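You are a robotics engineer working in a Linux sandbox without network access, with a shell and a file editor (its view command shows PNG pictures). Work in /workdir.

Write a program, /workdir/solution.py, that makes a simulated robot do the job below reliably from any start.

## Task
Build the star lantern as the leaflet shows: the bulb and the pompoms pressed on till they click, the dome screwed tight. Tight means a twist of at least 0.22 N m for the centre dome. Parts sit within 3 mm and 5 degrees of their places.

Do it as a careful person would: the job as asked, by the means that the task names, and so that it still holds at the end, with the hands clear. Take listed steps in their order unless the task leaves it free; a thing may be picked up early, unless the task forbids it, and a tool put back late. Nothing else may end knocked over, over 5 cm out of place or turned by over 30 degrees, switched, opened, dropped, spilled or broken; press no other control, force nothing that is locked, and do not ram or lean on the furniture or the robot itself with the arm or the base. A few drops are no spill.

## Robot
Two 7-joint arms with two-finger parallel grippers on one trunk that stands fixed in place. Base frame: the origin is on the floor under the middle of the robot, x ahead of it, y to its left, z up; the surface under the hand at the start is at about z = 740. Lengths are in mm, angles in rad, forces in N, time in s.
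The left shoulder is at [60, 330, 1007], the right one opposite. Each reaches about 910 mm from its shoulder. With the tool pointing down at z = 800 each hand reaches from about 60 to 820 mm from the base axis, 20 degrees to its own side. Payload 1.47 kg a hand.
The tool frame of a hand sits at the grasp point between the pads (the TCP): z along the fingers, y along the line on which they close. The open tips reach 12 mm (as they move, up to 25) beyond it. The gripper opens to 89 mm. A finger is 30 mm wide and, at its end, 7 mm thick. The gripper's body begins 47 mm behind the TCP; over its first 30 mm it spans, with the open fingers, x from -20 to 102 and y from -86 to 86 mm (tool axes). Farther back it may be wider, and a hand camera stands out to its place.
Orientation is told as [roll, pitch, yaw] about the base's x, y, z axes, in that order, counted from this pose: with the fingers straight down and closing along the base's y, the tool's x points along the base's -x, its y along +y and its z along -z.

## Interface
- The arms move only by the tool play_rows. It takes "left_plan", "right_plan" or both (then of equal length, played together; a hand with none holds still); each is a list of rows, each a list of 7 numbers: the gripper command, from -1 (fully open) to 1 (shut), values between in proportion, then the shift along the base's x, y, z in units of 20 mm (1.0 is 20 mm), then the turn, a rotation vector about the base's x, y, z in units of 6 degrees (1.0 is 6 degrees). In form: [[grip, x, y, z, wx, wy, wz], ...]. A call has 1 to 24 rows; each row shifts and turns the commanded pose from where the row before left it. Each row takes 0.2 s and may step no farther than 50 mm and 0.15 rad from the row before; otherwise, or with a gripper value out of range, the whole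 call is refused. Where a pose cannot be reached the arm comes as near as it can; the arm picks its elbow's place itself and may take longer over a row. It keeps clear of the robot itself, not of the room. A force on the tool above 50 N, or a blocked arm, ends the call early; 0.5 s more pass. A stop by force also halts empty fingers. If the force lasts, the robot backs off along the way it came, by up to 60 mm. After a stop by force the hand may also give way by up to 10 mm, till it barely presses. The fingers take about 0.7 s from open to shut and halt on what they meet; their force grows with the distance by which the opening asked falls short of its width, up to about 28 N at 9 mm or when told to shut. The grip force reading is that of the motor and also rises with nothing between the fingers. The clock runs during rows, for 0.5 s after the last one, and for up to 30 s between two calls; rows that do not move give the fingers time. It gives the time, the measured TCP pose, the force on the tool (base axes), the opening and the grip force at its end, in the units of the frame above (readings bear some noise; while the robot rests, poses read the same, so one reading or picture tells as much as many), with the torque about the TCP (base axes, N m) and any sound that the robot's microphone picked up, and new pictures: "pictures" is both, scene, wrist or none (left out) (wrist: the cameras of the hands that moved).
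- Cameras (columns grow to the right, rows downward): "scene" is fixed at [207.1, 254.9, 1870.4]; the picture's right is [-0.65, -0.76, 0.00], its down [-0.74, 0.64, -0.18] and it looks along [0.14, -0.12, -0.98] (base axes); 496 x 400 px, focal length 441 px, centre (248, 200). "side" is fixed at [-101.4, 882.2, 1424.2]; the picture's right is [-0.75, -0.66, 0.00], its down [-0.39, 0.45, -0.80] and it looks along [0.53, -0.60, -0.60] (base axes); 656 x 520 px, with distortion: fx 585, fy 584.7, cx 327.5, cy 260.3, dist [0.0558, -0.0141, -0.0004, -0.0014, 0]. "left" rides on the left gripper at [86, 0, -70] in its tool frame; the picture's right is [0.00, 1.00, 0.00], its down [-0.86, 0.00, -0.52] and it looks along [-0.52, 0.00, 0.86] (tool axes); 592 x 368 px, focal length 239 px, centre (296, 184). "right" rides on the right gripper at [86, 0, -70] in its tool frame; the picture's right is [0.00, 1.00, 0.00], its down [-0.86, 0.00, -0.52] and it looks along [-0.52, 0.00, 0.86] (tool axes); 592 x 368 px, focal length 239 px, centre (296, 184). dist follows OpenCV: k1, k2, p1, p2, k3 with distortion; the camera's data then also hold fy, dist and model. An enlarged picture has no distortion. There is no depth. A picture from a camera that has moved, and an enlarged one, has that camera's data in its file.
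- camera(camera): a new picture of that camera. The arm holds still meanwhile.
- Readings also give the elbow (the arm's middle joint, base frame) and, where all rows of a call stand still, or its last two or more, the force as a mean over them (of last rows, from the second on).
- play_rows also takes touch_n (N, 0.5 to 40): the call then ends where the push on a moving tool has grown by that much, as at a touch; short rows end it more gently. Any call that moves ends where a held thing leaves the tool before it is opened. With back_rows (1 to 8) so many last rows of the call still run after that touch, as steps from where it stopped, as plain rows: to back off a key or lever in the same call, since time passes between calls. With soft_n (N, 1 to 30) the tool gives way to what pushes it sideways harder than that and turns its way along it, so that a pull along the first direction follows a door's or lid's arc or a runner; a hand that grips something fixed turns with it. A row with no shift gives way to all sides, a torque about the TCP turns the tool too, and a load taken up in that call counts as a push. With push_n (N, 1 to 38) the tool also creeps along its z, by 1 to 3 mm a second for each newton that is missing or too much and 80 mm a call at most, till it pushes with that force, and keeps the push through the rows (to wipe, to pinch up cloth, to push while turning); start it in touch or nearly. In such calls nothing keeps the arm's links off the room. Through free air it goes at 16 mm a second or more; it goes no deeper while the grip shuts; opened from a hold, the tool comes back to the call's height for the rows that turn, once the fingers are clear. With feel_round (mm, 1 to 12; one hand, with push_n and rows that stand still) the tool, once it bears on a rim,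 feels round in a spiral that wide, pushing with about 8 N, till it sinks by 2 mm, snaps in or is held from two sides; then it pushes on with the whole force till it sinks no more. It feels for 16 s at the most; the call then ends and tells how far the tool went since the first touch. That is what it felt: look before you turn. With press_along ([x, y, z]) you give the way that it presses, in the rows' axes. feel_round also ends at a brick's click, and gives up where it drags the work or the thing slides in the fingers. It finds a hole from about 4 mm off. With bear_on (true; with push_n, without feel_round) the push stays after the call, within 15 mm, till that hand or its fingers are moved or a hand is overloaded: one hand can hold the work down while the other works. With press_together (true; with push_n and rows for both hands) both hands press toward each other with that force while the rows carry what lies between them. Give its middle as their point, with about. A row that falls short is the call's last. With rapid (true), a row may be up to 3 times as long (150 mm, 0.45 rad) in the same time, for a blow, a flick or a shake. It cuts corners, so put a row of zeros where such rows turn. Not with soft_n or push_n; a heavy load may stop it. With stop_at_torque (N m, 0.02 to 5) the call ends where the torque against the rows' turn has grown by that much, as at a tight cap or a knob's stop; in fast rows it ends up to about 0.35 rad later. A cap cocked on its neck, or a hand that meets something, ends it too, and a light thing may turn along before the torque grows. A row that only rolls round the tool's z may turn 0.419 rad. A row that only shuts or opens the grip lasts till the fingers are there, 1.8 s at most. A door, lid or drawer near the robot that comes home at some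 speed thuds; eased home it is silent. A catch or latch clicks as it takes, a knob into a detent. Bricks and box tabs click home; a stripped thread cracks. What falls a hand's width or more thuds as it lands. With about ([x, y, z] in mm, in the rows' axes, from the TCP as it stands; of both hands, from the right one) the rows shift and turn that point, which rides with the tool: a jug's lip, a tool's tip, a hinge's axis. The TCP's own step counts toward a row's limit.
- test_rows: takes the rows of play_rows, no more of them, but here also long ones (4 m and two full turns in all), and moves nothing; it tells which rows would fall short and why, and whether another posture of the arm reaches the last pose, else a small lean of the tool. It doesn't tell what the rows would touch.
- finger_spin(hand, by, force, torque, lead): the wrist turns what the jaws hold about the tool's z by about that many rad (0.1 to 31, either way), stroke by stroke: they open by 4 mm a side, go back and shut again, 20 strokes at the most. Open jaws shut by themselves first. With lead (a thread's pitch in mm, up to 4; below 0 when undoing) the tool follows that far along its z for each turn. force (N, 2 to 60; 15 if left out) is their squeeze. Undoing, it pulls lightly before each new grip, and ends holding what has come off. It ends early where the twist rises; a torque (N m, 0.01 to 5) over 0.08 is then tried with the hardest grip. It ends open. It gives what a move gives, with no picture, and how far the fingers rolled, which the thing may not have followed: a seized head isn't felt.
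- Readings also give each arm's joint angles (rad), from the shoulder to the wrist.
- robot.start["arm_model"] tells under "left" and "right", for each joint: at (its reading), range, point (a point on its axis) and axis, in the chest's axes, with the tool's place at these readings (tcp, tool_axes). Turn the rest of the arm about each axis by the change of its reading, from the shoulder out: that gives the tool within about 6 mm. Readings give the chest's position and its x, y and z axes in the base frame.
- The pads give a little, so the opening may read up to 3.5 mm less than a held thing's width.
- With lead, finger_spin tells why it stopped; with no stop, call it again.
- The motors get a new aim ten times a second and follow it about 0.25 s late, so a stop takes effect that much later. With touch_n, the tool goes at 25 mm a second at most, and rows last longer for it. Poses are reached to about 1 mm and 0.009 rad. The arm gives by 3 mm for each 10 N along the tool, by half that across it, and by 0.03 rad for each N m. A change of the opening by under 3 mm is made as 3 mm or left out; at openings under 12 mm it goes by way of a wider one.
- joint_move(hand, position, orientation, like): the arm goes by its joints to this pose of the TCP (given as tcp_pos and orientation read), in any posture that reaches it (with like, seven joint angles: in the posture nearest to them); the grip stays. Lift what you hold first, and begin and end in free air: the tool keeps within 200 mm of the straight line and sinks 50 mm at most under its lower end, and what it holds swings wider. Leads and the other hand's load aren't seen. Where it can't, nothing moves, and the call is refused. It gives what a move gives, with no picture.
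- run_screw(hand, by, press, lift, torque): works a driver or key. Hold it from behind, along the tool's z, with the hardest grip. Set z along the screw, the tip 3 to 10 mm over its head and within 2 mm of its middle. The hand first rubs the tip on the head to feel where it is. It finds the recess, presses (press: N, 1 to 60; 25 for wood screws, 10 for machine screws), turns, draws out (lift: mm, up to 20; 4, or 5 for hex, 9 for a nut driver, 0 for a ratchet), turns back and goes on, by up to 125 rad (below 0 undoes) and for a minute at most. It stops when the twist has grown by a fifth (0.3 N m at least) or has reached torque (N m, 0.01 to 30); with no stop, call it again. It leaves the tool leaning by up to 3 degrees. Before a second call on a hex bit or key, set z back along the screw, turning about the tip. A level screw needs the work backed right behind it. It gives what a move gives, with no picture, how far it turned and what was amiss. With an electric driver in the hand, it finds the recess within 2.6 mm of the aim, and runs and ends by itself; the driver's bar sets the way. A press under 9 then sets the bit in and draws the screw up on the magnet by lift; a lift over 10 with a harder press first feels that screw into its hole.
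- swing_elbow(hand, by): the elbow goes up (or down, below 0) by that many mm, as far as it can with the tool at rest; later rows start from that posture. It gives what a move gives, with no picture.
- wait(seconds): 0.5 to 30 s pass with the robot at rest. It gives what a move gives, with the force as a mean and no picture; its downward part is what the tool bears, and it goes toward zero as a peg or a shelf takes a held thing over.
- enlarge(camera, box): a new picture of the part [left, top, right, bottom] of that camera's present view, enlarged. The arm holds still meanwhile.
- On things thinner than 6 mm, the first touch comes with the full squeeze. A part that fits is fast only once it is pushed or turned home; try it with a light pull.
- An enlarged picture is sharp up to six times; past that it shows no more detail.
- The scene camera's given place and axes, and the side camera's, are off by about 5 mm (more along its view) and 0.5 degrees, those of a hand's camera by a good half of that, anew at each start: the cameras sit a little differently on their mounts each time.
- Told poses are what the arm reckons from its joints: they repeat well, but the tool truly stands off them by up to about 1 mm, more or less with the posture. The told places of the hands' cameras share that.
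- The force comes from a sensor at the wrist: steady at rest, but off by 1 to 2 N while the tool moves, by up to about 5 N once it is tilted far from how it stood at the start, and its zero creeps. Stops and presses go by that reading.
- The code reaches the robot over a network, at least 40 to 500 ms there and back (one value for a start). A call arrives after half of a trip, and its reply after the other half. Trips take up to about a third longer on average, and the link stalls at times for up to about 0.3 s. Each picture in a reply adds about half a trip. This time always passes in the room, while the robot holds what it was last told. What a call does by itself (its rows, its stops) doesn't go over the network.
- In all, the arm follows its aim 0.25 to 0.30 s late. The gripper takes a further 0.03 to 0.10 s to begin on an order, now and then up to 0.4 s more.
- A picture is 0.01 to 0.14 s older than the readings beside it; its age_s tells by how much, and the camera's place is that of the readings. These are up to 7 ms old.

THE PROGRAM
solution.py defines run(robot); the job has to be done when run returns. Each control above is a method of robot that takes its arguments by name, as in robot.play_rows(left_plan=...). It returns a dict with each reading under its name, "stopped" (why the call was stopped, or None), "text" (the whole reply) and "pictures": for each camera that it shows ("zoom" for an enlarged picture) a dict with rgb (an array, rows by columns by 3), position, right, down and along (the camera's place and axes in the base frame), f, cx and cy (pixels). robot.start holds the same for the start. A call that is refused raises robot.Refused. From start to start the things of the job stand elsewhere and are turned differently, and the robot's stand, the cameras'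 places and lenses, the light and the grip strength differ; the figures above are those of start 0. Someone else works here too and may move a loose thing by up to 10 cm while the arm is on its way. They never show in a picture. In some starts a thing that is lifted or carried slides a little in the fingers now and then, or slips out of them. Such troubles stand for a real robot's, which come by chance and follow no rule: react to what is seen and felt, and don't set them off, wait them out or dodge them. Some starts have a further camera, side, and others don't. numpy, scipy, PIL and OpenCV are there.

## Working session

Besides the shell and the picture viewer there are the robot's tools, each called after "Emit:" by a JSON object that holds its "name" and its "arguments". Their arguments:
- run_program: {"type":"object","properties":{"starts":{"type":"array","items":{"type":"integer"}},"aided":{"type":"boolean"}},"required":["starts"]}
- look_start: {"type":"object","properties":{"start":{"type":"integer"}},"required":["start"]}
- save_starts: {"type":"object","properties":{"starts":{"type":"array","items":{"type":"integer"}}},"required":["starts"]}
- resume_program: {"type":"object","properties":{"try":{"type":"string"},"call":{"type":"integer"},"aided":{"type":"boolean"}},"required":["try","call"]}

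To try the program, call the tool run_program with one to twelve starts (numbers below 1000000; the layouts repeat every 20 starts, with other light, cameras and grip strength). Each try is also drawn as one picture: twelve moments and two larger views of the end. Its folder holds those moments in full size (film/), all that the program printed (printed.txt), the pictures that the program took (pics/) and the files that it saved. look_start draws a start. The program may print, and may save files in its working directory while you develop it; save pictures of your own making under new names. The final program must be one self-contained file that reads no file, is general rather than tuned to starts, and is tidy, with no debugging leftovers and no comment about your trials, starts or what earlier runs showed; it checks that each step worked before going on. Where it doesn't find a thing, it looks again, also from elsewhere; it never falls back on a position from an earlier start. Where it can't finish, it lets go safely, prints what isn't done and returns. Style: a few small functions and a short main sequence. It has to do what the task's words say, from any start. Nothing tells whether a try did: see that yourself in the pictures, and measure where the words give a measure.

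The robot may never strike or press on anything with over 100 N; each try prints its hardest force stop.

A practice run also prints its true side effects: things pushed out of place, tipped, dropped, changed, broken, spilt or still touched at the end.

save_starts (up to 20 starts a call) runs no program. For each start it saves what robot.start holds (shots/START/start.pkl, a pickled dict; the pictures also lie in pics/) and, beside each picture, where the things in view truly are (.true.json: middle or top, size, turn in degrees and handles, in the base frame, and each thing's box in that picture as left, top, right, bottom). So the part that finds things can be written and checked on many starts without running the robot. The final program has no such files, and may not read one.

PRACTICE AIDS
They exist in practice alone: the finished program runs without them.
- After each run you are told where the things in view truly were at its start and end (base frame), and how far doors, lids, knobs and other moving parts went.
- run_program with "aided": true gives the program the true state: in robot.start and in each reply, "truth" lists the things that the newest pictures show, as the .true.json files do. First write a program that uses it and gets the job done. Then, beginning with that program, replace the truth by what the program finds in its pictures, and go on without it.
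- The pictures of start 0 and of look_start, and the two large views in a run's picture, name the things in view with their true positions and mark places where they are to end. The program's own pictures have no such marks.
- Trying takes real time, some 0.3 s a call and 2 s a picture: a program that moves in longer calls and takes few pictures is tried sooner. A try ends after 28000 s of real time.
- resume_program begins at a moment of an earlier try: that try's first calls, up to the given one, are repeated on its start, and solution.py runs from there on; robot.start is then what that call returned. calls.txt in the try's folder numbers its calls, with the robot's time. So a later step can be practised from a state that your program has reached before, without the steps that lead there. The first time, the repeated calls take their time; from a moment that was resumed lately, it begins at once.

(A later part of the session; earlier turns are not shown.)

Emit:
{"name": "run_program", "arguments": {"starts": [118,302,304,305,306,309,311,314,317,318,310,301], "aided": false}}

```text
start 118: the program ran to its end; ended at 329 s after 122 calls; force stops 0; side effects: none; picture: runs/031_start118/film.png
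truly, at the start (base frame, mm): lantern frame middle [473.0, 151.0, 768.0], turned -86.0 degrees; star point middle [356.0, 545.0, 757.0], turned -5.0 degrees; ring arc middle [344.0, -155.0, 752.0], turned 4.0 degrees; star point middle [361.0, 458.0, 757.0], turned -1.0 degrees; ring arc middle [400.0, -150.0, 752.0], turned 4.0 degrees; star point middle [366.0, 372.0, 757.0], turned 3.0 degrees; ring arc middle [456.0, -146.0, 752.0], turned 4.0 degrees; star point middle [455.0, 554.0, 757.0], turned 7.0 degrees; ring arc middle [512.0, -142.0, 752.0], turned 4.0 degrees; star point middle [460.0, 467.0, 757.0], turned 11.0 degrees; ring arc middle [568.0, -138.0, 752.0], turned 4.0 degrees; halo disc middle [557.0, 526.0, 751.0], turned -87.0 degrees; pompom middle [351.0, -283.0, 756.0], turned -86.0 degrees; pompom middle [409.0, -278.0, 756.0], turned -86.0 degrees; pompom middle [467.0, -274.0, 756.0], turned -86.0 degrees; pompom middle [525.0, -269.0, 756.0], turned -86.0 degrees
truly, at the end (base frame, mm): lantern frame middle [476.0, 151.0, 768.0], turned -88.0 degrees; star point middle [355.0, 545.0, 757.0], turned -4.0 degrees; ring arc middle [344.0, -155.0, 752.0], turned 4.0 degrees; star point middle [361.0, 458.0, 757.0], turned -1.0 degrees; ring arc middle [400.0, -150.0, 752.0], turned 4.0 degrees; star point middle [366.0, 372.0, 757.0], turned 3.0 degrees; ring arc middle [456.0, -146.0, 752.0], turned 4.0 degrees; star point middle [435.0, 530.0, 757.0], turned 1.0 degrees; ring arc middle [512.0, -142.0, 752.0], turned 4.0 degrees; star point middle [460.0, 468.0, 757.0], turned 11.0 degrees; ring arc middle [568.0, -138.0, 752.0], turned 4.0 degrees; halo disc middle [556.0, 526.0, 751.0], turned -87.0 degrees; pompom middle [351.0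, -283.0, 756.0], turned -86.0 degrees; pompom middle [409.0, -278.0, 756.0], turned -86.0 degrees; pompom middle [467.0, -274.0, 756.0], turned -86.0 degrees; pompom middle [525.0, -269.0, 756.0], turned -86.0 degrees
the star point is not where it was
the left hand met something on its way down
the left hand met something on its way down
the left hand met something on its way down
the left hand met something on its way down
Not fitted: 5 x star point, 1 x halo disc, 1 x dome, 5 x ring arc, 5 x pompom

start 302: the program ran to its end; ended at 882 s after 376 calls; force stops 0; side effects: none; picture: runs/031_start302/film.png
truly, at the start (base frame, mm): lantern frame middle [513.0, 234.0, 768.0], turned -89.0 degrees; star point middle [427.0, 674.0, 757.0], turned -19.0 degrees; ring arc middle [388.0, -44.0, 752.0], turned 1.0 degrees; star point middle [411.0, 589.0, 757.0], turned -15.0 degrees; ring arc middle [444.0, -43.0, 752.0], turned 1.0 degrees; star point middle [395.0, 503.0, 757.0], turned -11.0 degrees; ring arc middle [500.0, -42.0, 752.0], turned 1.0 degrees; star point middle [526.0, 659.0, 757.0], turned -7.0 degrees; ring arc middle [556.0, -40.0, 752.0], turned 1.0 degrees; star point middle [510.0, 574.0, 757.0], turned -3.0 degrees; ring arc middle [612.0, -39.0, 752.0], turned 1.0 degrees; halo disc middle [617.0, 607.0, 751.0], turned -101.0 degrees; pompom middle [388.0, -172.0, 756.0], turned -89.0 degrees; pompom middle [446.0, -171.0, 756.0], turned -89.0 degrees; pompom middle [504.0, -170.0, 756.0], turned -89.0 degrees; pompom middle [562.0, -168.0, 756.0], turned -89.0 degrees
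truly, at the end (base frame, mm): lantern frame middle [516.0, 229.0, 768.0], turned -94.0 degrees; star point middle [584.0, 224.0, 758.0], turned -4.0 degrees; ring arc middle [465.0, 121.0, 753.0], turned -112.0 degrees; star point middle [527.0, 157.0, 758.0], turned -76.0 degrees; ring arc middle [392.0, 237.0, 753.0], turned 176.0 degrees; star point middle [445.0, 189.0, 758.0], turned -148.0 degrees; ring arc middle [598.0, 155.0, 753.0], turned -40.0 degrees; star point middle [536.0, 299.0, 758.0], turned 68.0 degrees; ring arc middle [607.0, 292.0, 753.0], turned 32.0 degrees; star point middle [450.0, 278.0, 758.0], turned 140.0 degrees; ring arc middle [480.0, 343.0, 753.0], turned 104.0 degrees; halo disc middle [508.0, 230.0, 778.0], turned -104.0 degrees; pompom middle [633.0, 221.0, 773.0], turned 29.0 degrees; pompom middle [412.0, 310.0, 773.0], turned -127.0 degrees; pompom middle [555.0, 346.0, 773.0], turned -153.0 degrees; pompom middle [403.0, 163.0, 773.0], turned -27.0 degrees
the star point is not where it was
The lantern is built.

start 304: the program ran to its end; ended at 786 s after 375 calls; force stops 0; side effects: none; picture: runs/031_start304/film.png
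truly, at the start (base frame, mm): lantern frame middle [486.0, 189.0, 768.0], turned -98.0 degrees; star point middle [381.0, 607.0, 757.0], turned -8.0 degrees; ring arc middle [363.0, -98.0, 752.0], turned -2.0 degrees; star point middle [381.0, 521.0, 757.0], turned -4.0 degrees; ring arc middle [419.0, -100.0, 752.0], turned -2.0 degrees; star point middle [381.0, 434.0, 757.0], turned 0.0 degrees; ring arc middle [475.0, -102.0, 752.0], turned -2.0 degrees; star point middle [481.0, 611.0, 757.0], turned 4.0 degrees; ring arc middle [531.0, -104.0, 752.0], turned -2.0 degrees; star point middle [481.0, 524.0, 757.0], turned 8.0 degrees; ring arc middle [587.0, -106.0, 752.0], turned -2.0 degrees; halo disc middle [580.0, 577.0, 751.0], turned -90.0 degrees; pompom middle [356.0, -226.0, 756.0], turned -92.0 degrees; pompom middle [414.0, -228.0, 756.0], turned -92.0 degrees; pompom middle [472.0, -230.0, 756.0], turned -92.0 degrees; pompom middle [530.0, -232.0, 756.0], turned -92.0 degrees
truly, at the end (base frame, mm): lantern frame middle [503.0, 188.0, 768.0], turned -99.0 degrees; star point middle [569.0, 177.0, 758.0], turned -9.0 degrees; ring arc middle [442.0, 85.0, 753.0], turned -117.0 degrees; star point middle [507.0, 115.0, 758.0], turned -81.0 degrees; ring arc middle [380.0, 207.0, 753.0], turned 171.0 degrees; star point middle [428.0, 155.0, 758.0], turned -153.0 degrees; ring arc middle [578.0, 107.0, 753.0], turned -45.0 degrees; star point middle [529.0, 256.0, 758.0], turned 63.0 degrees; ring arc middle [599.0, 243.0, 753.0], turned 27.0 degrees; star point middle [442.0, 242.0, 758.0], turned 135.0 degrees; ring arc middle [476.0, 305.0, 753.0], turned 99.0 degrees; halo disc middle [495.0, 189.0, 778.0], turned -141.0 degrees; pompom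 middle [619.0, 170.0, 773.0], turned 139.0 degrees; pompom middle [406.0, 277.0, 773.0], turned -167.0 degrees; pompom middle [551.0, 301.0, 773.0], turned -59.0 degrees; pompom middle [384.0, 132.0, 773.0], turned -20.0 degrees
the halo disc is not where it was
The lantern is built.

start 305: the program ran to its end; ended at 793 s after 350 calls; force stops 0; side effects: none; picture: runs/031_start305/film.png
truly, at the start (base frame, mm): lantern frame middle [523.0, 168.0, 768.0], turned -89.0 degrees; star point middle [410.0, 574.0, 757.0], turned -11.0 degrees; ring arc middle [404.0, -95.0, 752.0], turned -1.0 degrees; star point middle [405.0, 488.0, 757.0], turned -7.0 degrees; ring arc middle [460.0, -96.0, 752.0], turned -1.0 degrees; star point middle [401.0, 401.0, 757.0], turned -3.0 degrees; ring arc middle [516.0, -97.0, 752.0], turned -1.0 degrees; star point middle [510.0, 572.0, 757.0], turned 1.0 degrees; ring arc middle [572.0, -98.0, 752.0], turned -1.0 degrees; star point middle [505.0, 486.0, 757.0], turned 5.0 degrees; ring arc middle [628.0, -99.0, 752.0], turned -1.0 degrees; halo disc middle [607.0, 533.0, 751.0], turned -93.0 degrees; pompom middle [399.0, -223.0, 756.0], turned -91.0 degrees; pompom middle [457.0, -224.0, 756.0], turned -91.0 degrees; pompom middle [515.0, -225.0, 756.0], turned -91.0 degrees; pompom middle [573.0, -226.0, 756.0], turned -91.0 degrees
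truly, at the end (base frame, mm): lantern frame middle [533.0, 164.0, 768.0], turned -91.0 degrees; star point middle [601.0, 163.0, 758.0], turned -1.0 degrees; ring arc middle [408.0, 166.0, 753.0], turned 179.0 degrees; star point middle [547.0, 91.0, 758.0], turned -73.0 degrees; ring arc middle [619.0, 94.0, 753.0], turned -37.0 degrees; star point middle [463.0, 121.0, 758.0], turned -145.0 degrees; ring arc middle [621.0, 231.0, 753.0], turned 35.0 degrees; star point middle [549.0, 235.0, 758.0], turned 71.0 degrees; ring arc middle [491.0, 276.0, 753.0], turned 107.0 degrees; star point middle [465.0, 209.0, 758.0], turned 143.0 degrees; ring arc middle [487.0, 54.0, 753.0], turned -109.0 degrees; halo disc middle [525.0, 164.0, 778.0], turned -94.0 degrees; pompom middle [650.0, 162.0, 773.0], turned -32.0 degrees; pompom middle [566.0, 282.0, 773.0], turned -50.0 degrees; pompom middle [425.0, 239.0, 773.0], turned -98.0 degrees; pompom middle [423.0, 92.0, 773.0], turned -26.0 degrees
The lantern is built.

start 306: the program ran to its end; ended at 686 s after 348 calls; force stops 0; side effects: none; picture: runs/031_start306/film.png
truly, at the start (base frame, mm): lantern frame middle [472.0, 195.0, 768.0], turned -89.0 degrees; star point middle [380.0, 604.0, 757.0], turned -10.0 degrees; ring arc middle [335.0, -100.0, 752.0], turned 4.0 degrees; star point middle [377.0, 517.0, 757.0], turned -6.0 degrees; ring arc middle [391.0, -97.0, 752.0], turned 4.0 degrees; star point middle [373.0, 430.0, 757.0], turned -2.0 degrees; ring arc middle [447.0, -93.0, 752.0], turned 4.0 degrees; star point middle [480.0, 603.0, 757.0], turned 2.0 degrees; ring arc middle [503.0, -89.0, 752.0], turned 4.0 degrees; star point middle [477.0, 516.0,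 757.0], turned 6.0 degrees; ring arc middle [558.0, -85.0, 752.0], turned 4.0 degrees; halo disc middle [578.0, 565.0, 751.0], turned -92.0 degrees; pompom middle [341.0, -228.0, 756.0], turned -86.0 degrees; pompom middle [398.0, -224.0, 756.0], turned -86.0 degrees; pompom middle [456.0, -221.0, 756.0], turned -86.0 degrees; pompom middle [514.0, -217.0, 756.0], turned -86.0 degrees
truly, at the end (base frame, mm): lantern frame middle [475.0, 192.0, 768.0], turned -91.0 degrees; star point middle [543.0, 192.0, 758.0], turned -1.0 degrees; ring arc middle [430.0, 81.0, 753.0], turned -109.0 degrees; star point middle [490.0, 120.0, 758.0], turned -73.0 degrees; ring arc middle [351.0, 193.0, 753.0], turned 179.0 degrees; star point middle [406.0, 149.0, 758.0], turned -145.0 degrees; ring arc middle [561.0, 123.0, 753.0], turned -36.0 degrees; star point middle [491.0, 264.0, 758.0], turned 72.0 degrees; ring arc middle [563.0, 260.0, 753.0], turned 35.0 degrees; star point middle [407.0, 237.0, 758.0], turned 143.0 degrees; ring arc middle [433.0, 304.0, 753.0], turned 108.0 degrees; halo disc middle [467.0, 192.0, 778.0], turned -93.0 degrees; pompom middle [593.0, 191.0, 773.0], turned 111.0 degrees; pompom middle [367.0, 267.0, 773.0], turned -123.0 degrees; pompom middle [507.0, 311.0, 773.0], turned -75.0 degrees; pompom middle [366.0, 120.0, 773.0], turned 9.0 degrees
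The lantern is built.

start 309: the program ran to its end; ended at 779 s after 369 calls; force stops 0; side effects: none; picture: runs/031_start309/film.png
truly, at the start (base frame, mm): lantern frame middle [465.0, 235.0, 768.0], turned -89.0 degrees; star point middle [340.0, 661.0, 757.0], turned -9.0 degrees; ring arc middle [305.0, -57.0, 752.0], turned 5.0 degrees; star point middle [338.0, 574.0, 757.0], turned -5.0 degrees; ring arc middle [361.0, -52.0, 752.0], turned 5.0 degrees; star point middle [337.0, 487.0, 757.0], turned -1.0 degrees; ring arc middle [417.0, -47.0, 752.0], turned 5.0 degrees; star point middle [440.0, 663.0, 757.0], turned 3.0 degrees; ring arc middle [473.0, -42.0, 752.0], turned 5.0 degrees; star point middle [438.0, 576.0, 757.0], turned 7.0 degrees; ring arc middle [528.0, -37.0, 752.0], turned 5.0 degrees; halo disc middle [539.0, 627.0, 751.0], turned -91.0 degrees; pompom middle [314.0, -185.0, 756.0], turned -85.0 degrees; pompom middle [372.0, -179.0, 756.0], turned -85.0 degrees; pompom middle [429.0, -174.0, 756.0], turned -85.0 degrees; pompom middle [487.0, -169.0, 756.0], turned -85.0 degrees
truly, at the end (base frame, mm): lantern frame middle [466.0, 237.0, 768.0], turned -91.0 degrees; star point middle [533.0, 236.0, 758.0], turned -1.0 degrees; ring arc middle [420.0, 127.0, 753.0], turned -109.0 degrees; star point middle [480.0, 165.0, 758.0], turned -73.0 degrees; ring arc middle [341.0, 240.0, 753.0], turned 179.0 degrees; star point middle [396.0, 194.0, 758.0], turned -145.0 degrees; ring arc middle [551.0, 167.0, 753.0], turned -37.0 degrees; star point middle [483.0, 309.0, 758.0], turned 71.0 degrees; ring arc middle [554.0, 304.0, 753.0], turned 35.0 degrees; star point middle [398.0, 283.0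, 758.0], turned 143.0 degrees; ring arc middle [424.0, 349.0, 753.0], turned 107.0 degrees; halo disc middle [458.0, 237.0, 778.0], turned -93.0 degrees; pompom middle [356.0, 166.0, 773.0], turned -51.0 degrees; pompom middle [583.0, 235.0, 773.0], turned 79.0 degrees; pompom middle [495.0, 118.0, 773.0], turned -100.0 degrees; pompom middle [358.0, 313.0, 773.0], turned -62.0 degrees
the star point is not where it was
The lantern is built.

start 311: the program ran to its end; ended at 708 s after 345 calls; force stops 0; side effects: none; picture: runs/031_start311/film.png
truly, at the start (base frame, mm): lantern frame middle [451.0, 232.0, 768.0], turned -85.0 degrees; star point middle [322.0, 654.0, 757.0], turned -15.0 degrees; ring arc middle [310.0, -43.0, 752.0], turned -6.0 degrees; star point middle [311.0, 568.0, 757.0], turned -11.0 degrees; ring arc middle [365.0, -49.0, 752.0], turned -6.0 degrees; star point middle [301.0, 482.0, 757.0], turned -7.0 degrees; ring arc middle [421.0, -55.0, 752.0], turned -6.0 degrees; star point middle [421.0, 646.0, 757.0], turned -3.0 degrees; ring arc middle [477.0, -60.0, 752.0], turned -6.0 degrees; star point middle [411.0, 559.0, 757.0], turned 1.0 degrees; ring arc middle [532.0, -66.0, 752.0], turned -6.0 degrees; halo disc middle [516.0, 600.0, 751.0], turned -97.0 degrees; pompom middle [294.0, -170.0, 756.0], turned -96.0 degrees; pompom middle [351.0, -176.0, 756.0], turned -96.0 degrees; pompom middle [409.0, -182.0, 756.0], turned -96.0 degrees; pompom middle [467.0, -188.0, 756.0], turned -96.0 degrees
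truly, at the end (base frame, mm): lantern frame middle [454.0, 230.0, 768.0], turned -85.0 degrees; star point middle [521.0, 236.0, 758.0], turned 5.0 degrees; ring arc middle [420.0, 115.0, 753.0], turned -103.0 degrees; star point middle [476.0, 160.0, 758.0], turned -67.0 degrees; ring arc middle [547.0, 169.0, 753.0], turned -31.0 degrees; star point middle [389.0, 179.0, 758.0], turned -139.0 degrees; ring arc middle [330.0, 219.0, 753.0], turned -175.0 degrees; star point middle [463.0, 303.0, 758.0], turned 77.0 degrees; ring arc middle [400.0, 337.0, 753.0], turned 113.0 degrees; star point middle [381.0, 268.0, 758.0], turned 149.0 degrees; ring arc middle [534.0, 306.0, 753.0], turned 41.0 degrees; halo disc middle [446.0, 229.0, 778.0], turned -92.0 degrees; pompom middle [352.0, 147.0, 773.0], turned -55.0 degrees; pompom middle [571.0, 240.0, 773.0], turned 104.0 degrees; pompom middle [339.0, 293.0, 773.0], turned -127.0 degrees; pompom middle [495.0, 114.0, 773.0], turned -133.0 degrees
The lantern is built.

start 314: the program ran to its end; ended at 729 s after 359 calls; force stops 0; side effects: none; picture: runs/031_start314/film.png
truly, at the start (base frame, mm): lantern frame middle [447.0, 161.0, 768.0], turned -96.0 degrees; star point middle [339.0, 591.0, 757.0], turned -14.0 degrees; ring arc middle [290.0, -103.0, 752.0], turned 0.0 degrees; star point middle [331.0, 505.0, 757.0], turned -10.0 degrees; ring arc middle [346.0, -103.0, 752.0], turned 0.0 degrees; star point middle [322.0, 418.0, 757.0], turned -6.0 degrees; ring arc middle [402.0, -104.0, 752.0], turned 0.0 degrees; star point middle [439.0, 585.0, 757.0], turned -2.0 degrees; ring arc middle [458.0, -104.0, 752.0], turned 0.0 degrees; star point middle [431.0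, 498.0, 757.0], turned 2.0 degrees; ring arc middle [514.0, -104.0, 752.0], turned 0.0 degrees; halo disc middle [535.0, 541.0, 751.0], turned -96.0 degrees; pompom middle [287.0, -231.0, 756.0], turned -90.0 degrees; pompom middle [345.0, -231.0, 756.0], turned -90.0 degrees; pompom middle [403.0, -232.0, 756.0], turned -90.0 degrees; pompom middle [461.0, -232.0, 756.0], turned -90.0 degrees
truly, at the end (base frame, mm): lantern frame middle [455.0, 158.0, 768.0], turned -96.0 degrees; star point middle [523.0, 152.0, 758.0], turned -6.0 degrees; ring arc middle [331.0, 171.0, 753.0], turned 174.0 degrees; star point middle [463.0, 86.0, 758.0], turned -78.0 degrees; ring arc middle [400.0, 52.0, 753.0], turned -114.0 degrees; star point middle [382.0, 121.0, 758.0], turned -150.0 degrees; ring arc middle [534.0, 81.0, 753.0], turned -42.0 degrees; star point middle [478.0, 229.0, 758.0], turned 66.0 degrees; ring arc middle [548.0, 218.0, 753.0], turned 30.0 degrees; star point middle [391.0, 210.0, 758.0], turned 138.0 degrees; ring arc middle [422.0, 273.0, 753.0], turned 102.0 degrees; halo disc middle [447.0, 159.0, 778.0], turned -102.0 degrees; pompom middle [354.0, 243.0, 773.0], turned -102.0 degrees; pompom middle [339.0, 96.0, 773.0], turned -75.0 degrees; pompom middle [571.0, 147.0, 773.0], turned 113.0 degrees; pompom middle [497.0, 274.0, 773.0], turned -53.0 degrees
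The lantern is built.

start 317: the program ran to its end; ended at 717 s after 359 calls; force stops 0; side effects: none; picture: runs/031_start317/film.png
truly, at the start (base frame, mm): lantern frame middle [511.0, 209.0, 768.0], turned -90.0 degrees; star point middle [436.0, 621.0, 757.0], turned -16.0 degrees; ring arc middle [414.0, -100.0, 752.0], turned -2.0 degrees; star point middle [425.0, 535.0, 757.0], turned -12.0 degrees; ring arc middle [470.0, -102.0, 752.0], turned -2.0 degrees; star point middle [413.0, 449.0, 757.0], turned -8.0 degrees; ring arc middle [526.0, -105.0, 752.0], turned -2.0 degrees; star point middle [536.0, 611.0, 757.0], turned -4.0 degrees; ring arc middle [582.0, -107.0, 752.0], turned -2.0 degrees; star point middle [524.0, 525.0, 757.0], turned 0.0 degrees; ring arc middle [638.0, -109.0, 752.0], turned -2.0 degrees; halo disc middle [630.0, 564.0, 751.0], turned -98.0 degrees; pompom middle [406.0, -228.0, 756.0], turned -92.0 degrees; pompom middle [464.0, -230.0, 756.0], turned -92.0 degrees; pompom middle [522.0, -233.0, 756.0], turned -92.0 degrees; pompom middle [580.0, -235.0, 756.0], turned -92.0 degrees
truly, at the end (base frame, mm): lantern frame middle [518.0, 210.0, 768.0], turned -89.0 degrees; star point middle [586.0, 211.0, 758.0], turned 1.0 degrees; ring arc middle [394.0, 207.0, 753.0], turned -179.0 degrees; star point middle [536.0, 139.0, 758.0], turned -71.0 degrees; ring arc middle [607.0, 143.0, 753.0], turned -35.0 degrees; star point middle [451.0, 164.0, 758.0], turned -143.0 degrees; ring arc middle [604.0, 280.0, 753.0], turned 37.0 degrees; star point middle [533.0, 282.0, 758.0], turned 73.0 degrees; ring arc middle [472.0, 320.0, 753.0], turned 109.0 degrees; star point middle [449.0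, 253.0, 758.0], turned 145.0 degrees; ring arc middle [477.0, 97.0, 753.0], turned -107.0 degrees; halo disc middle [511.0, 210.0, 778.0], turned -97.0 degrees; pompom middle [408.0, 281.0, 773.0], turned -127.0 degrees; pompom middle [547.0, 329.0, 773.0], turned -64.0 degrees; pompom middle [636.0, 212.0, 773.0], turned -32.0 degrees; pompom middle [411.0, 134.0, 773.0], turned -11.0 degrees
The lantern is built.

start 318: the program ran to its end; ended at 922 s after 375 calls; force stops 0; side effects: none; picture: runs/031_start318/film.png
truly, at the start (base frame, mm): lantern frame middle [473.0, 151.0, 768.0], turned -86.0 degrees; star point middle [356.0, 545.0, 757.0], turned -5.0 degrees; ring arc middle [344.0, -155.0, 752.0], turned 4.0 degrees; star point middle [361.0, 458.0, 757.0], turned -1.0 degrees; ring arc middle [400.0, -150.0, 752.0], turned 4.0 degrees; star point middle [366.0, 372.0, 757.0], turned 3.0 degrees; ring arc middle [456.0, -146.0, 752.0], turned 4.0 degrees; star point middle [455.0, 554.0, 757.0], turned 7.0 degrees; ring arc middle [512.0, -142.0, 752.0], turned 4.0 degrees; star point middle [460.0, 467.0, 757.0], turned 11.0 degrees; ring arc middle [568.0, -138.0, 752.0], turned 4.0 degrees; halo disc middle [557.0, 526.0, 751.0], turned -87.0 degrees; pompom middle [351.0, -283.0, 756.0], turned -86.0 degrees; pompom middle [409.0, -278.0, 756.0], turned -86.0 degrees; pompom middle [467.0, -274.0, 756.0], turned -86.0 degrees; pompom middle [525.0, -269.0, 756.0], turned -86.0 degrees
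truly, at the end (base frame, mm): lantern frame middle [478.0, 149.0, 768.0], turned -85.0 degrees; star point middle [545.0, 155.0, 758.0], turned 5.0 degrees; ring arc middle [354.0, 138.0, 753.0], turned -175.0 degrees; star point middle [500.0, 79.0, 758.0], turned -67.0 degrees; ring arc middle [571.0, 89.0, 753.0], turned -31.0 degrees; star point middle [414.0, 99.0, 758.0], turned -139.0 degrees; ring arc middle [445.0, 34.0, 753.0], turned -103.0 degrees; star point middle [487.0, 221.0, 758.0], turned 77.0 degrees; ring arc middle [424.0, 256.0, 753.0], turned 113.0 degrees; star point middle [405.0, 187.0, 758.0], turned 149.0 degrees; ring arc middle [558.0, 225.0, 753.0], turned 41.0 degrees; halo disc middle [471.0, 149.0, 778.0], turned -143.0 degrees; pompom middle [595.0, 160.0, 773.0], turned 69.0 degrees; pompom middle [498.0, 270.0, 773.0], turned -68.0 degrees; pompom middle [363.0, 212.0, 773.0], turned -86.0 degrees; pompom middle [376.0, 66.0, 773.0], turned -120.0 degrees
the halo disc is not where it was
The lantern is built.

start 310: the program ran to its end; ended at 752 s after 381 calls; force stops 0; side effects: none; picture: runs/031_start310/film.png
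truly, at the start (base frame, mm): lantern frame middle [535.0, 150.0, 768.0], turned -98.0 degrees; star point middle [416.0, 554.0, 757.0], turned -7.0 degrees; ring arc middle [411.0, -173.0, 752.0], turned 10.0 degrees; star point middle [417.0, 468.0, 757.0], turned -3.0 degrees; ring arc middle [466.0, -164.0, 752.0], turned 10.0 degrees; star point middle [418.0, 381.0, 757.0], turned 1.0 degrees; ring arc middle [521.0, -154.0, 752.0], turned 10.0 degrees; star point middle [516.0, 559.0, 757.0], turned 5.0 degrees; ring arc middle [576.0, -144.0, 752.0], turned 10.0 degrees; star point middle [517.0, 472.0, 757.0], turned 9.0 degrees; ring arc middle [631.0, -134.0, 752.0], turned 10.0 degrees; halo disc middle [616.0, 526.0, 751.0], turned -89.0 degrees; pompom middle [430.0, -300.0, 756.0], turned -80.0 degrees; pompom middle [487.0, -290.0, 756.0], turned -80.0 degrees; pompom middle [545.0, -280.0, 756.0], turned -80.0 degrees; pompom middle [602.0, -270.0, 756.0], turned -80.0 degrees
truly, at the end (base frame, mm): lantern frame middle [551.0, 151.0, 768.0], turned -101.0 degrees; star point middle [617.0, 138.0, 758.0], turned -11.0 degrees; ring arc middle [650.0, 202.0, 753.0], turned 25.0 degrees; star point middle [552.0, 78.0, 758.0], turned -83.0 degrees; ring arc middle [623.0, 67.0, 753.0], turned -47.0 degrees; star point middle [475.0, 121.0, 758.0], turned -155.0 degrees; ring arc middle [530.0, 269.0, 753.0], turned 97.0 degrees; star point middle [580.0, 218.0, 758.0], turned 61.0 degrees; ring arc middle [428.0, 176.0, 753.0], turned 169.0 degrees; star point middle [492.0, 208.0, 758.0], turned 133.0 degrees; ring arc middle [486.0, 51.0, 753.0], turned -119.0 degrees; halo disc middle [543.0, 152.0, 778.0], turned -85.0 degrees; pompom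 middle [666.0, 128.0, 773.0], turned 14.0 degrees; pompom middle [604.0, 262.0, 773.0], turned -64.0 degrees; pompom middle [458.0, 245.0, 773.0], turned -111.0 degrees; pompom middle [430.0, 100.0, 773.0], turned 5.0 degrees
The lantern is built.

start 301: the program ran to its end; ended at 827 s after 388 calls; force stops 0; side effects: none; picture: runs/031_start301/film.png
truly, at the start (base frame, mm): lantern frame middle [611.0, 157.0, 768.0], turned -90.0 degrees; star point middle [449.0, 575.0, 757.0], turned 0.0 degrees; ring arc middle [449.0, -98.0, 752.0], turned 1.0 degrees; star point middle [461.0, 489.0, 757.0], turned 4.0 degrees; ring arc middle [505.0, -97.0, 752.0], turned 1.0 degrees; star point middle [472.0, 403.0, 757.0], turned 8.0 degrees; ring arc middle [561.0, -97.0, 752.0], turned 1.0 degrees; star point middle [548.0, 591.0, 757.0], turned 12.0 degrees; ring arc middle [617.0, -96.0, 752.0], turned 1.0 degrees; star point middle [559.0, 505.0, 757.0], turned 16.0 degrees; ring arc middle [673.0, -96.0, 752.0], turned 1.0 degrees; halo disc middle [651.0, 571.0, 751.0], turned -82.0 degrees; pompom middle [447.0, -226.0, 756.0], turned -89.0 degrees; pompom middle [505.0, -225.0, 756.0], turned -89.0 degrees; pompom middle [563.0, -225.0, 756.0], turned -89.0 degrees; pompom middle [621.0, -224.0, 756.0], turned -89.0 degrees
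truly, at the end (base frame, mm): lantern frame middle [606.0, 158.0, 768.0], turned -90.0 degrees; star point middle [674.0, 158.0, 758.0], turned 0.0 degrees; ring arc middle [693.0, 90.0, 753.0], turned -36.0 degrees; star point middle [622.0, 86.0, 758.0], turned -72.0 degrees; ring arc middle [692.0, 227.0, 753.0], turned 36.0 degrees; star point middle [537.0, 113.0, 758.0], turned -144.0 degrees; ring arc middle [561.0, 268.0, 753.0], turned 108.0 degrees; star point middle [621.0, 229.0, 758.0], turned 72.0 degrees; ring arc middle [481.0, 157.0, 753.0], turned -180.0 degrees; star point middle [537.0, 201.0, 758.0], turned 144.0 degrees; ring arc middle [563.0, 46.0, 753.0], turned -108.0 degrees; halo disc middle [598.0, 158.0, 778.0], turned -82.0 degrees; pompom middle [636.0, 277.0, 773.0], turned -77.0 degrees; pompom middle [497.0, 230.0, 773.0], turned -123.0 degrees; pompom middle [723.0, 158.0, 773.0], turned -29.0 degrees; pompom middle [497.0, 84.0, 773.0], turned -102.0 degrees
The lantern is built.
```

```bash
cd /workdir; ls; ls runs | tail -15; md5sum solution.py; cat runs/031_start118/printed.txt; ls runs/031_start118/pics | head -80
```

```text
build.sh
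dev
pics
runs
shots
solution.py
src
start0
tmp
030_start258
030_start270
030_start297
031_start118
031_start301
031_start302
031_start304
031_start305
031_start306
031_start309
031_start310
031_start311
031_start314
031_start317
031_start318
839da96e4ed4d2fdc6efaaaa58a55ead  solution.py
the star point is not where it was
the left hand met something on its way down
the left hand met something on its way down
the left hand met something on its way down
the left hand met something on its way down
Not fitted: 5 x star point, 1 x halo disc, 1 x dome, 5 x ring arc, 5 x pompom
000_left.json
000_left.png
000_right.json
000_right.png
000_scene.json
000_scene.png
000_side.json
000_side.png
010_zoom.json
010_zoom.png
012_zoom.json
012_zoom.png
020_zoom.json
020_zoom.png
022_zoom.json
022_zoom.png
028_zoom.json
028_zoom.png
032_zoom.json
032_zoom.png
040_zoom.json
040_zoom.png
041_zoom.json
041_zoom.png
051_zoom.json
051_zoom.png
056_zoom.json
056_zoom.png
066_zoom.json
066_zoom.png
073_zoom.json
073_zoom.png
078_zoom.json
078_zoom.png
083_zoom.json
083_zoom.png
093_zoom.json
093_zoom.png
097_zoom.json
097_zoom.png
101_zoom.json
101_zoom.png
105_zoom.json
105_zoom.png
114_zoom.json
114_zoom.png
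118_zoom.json
118_zoom.png
121_zoom.json
121_zoom.png
125_zoom.json
125_zoom.png
134_zoom.json
134_zoom.png
138_zoom.json
138_zoom.png
141_zoom.json
141_zoom.png
145_zoom.json
145_zoom.png
```

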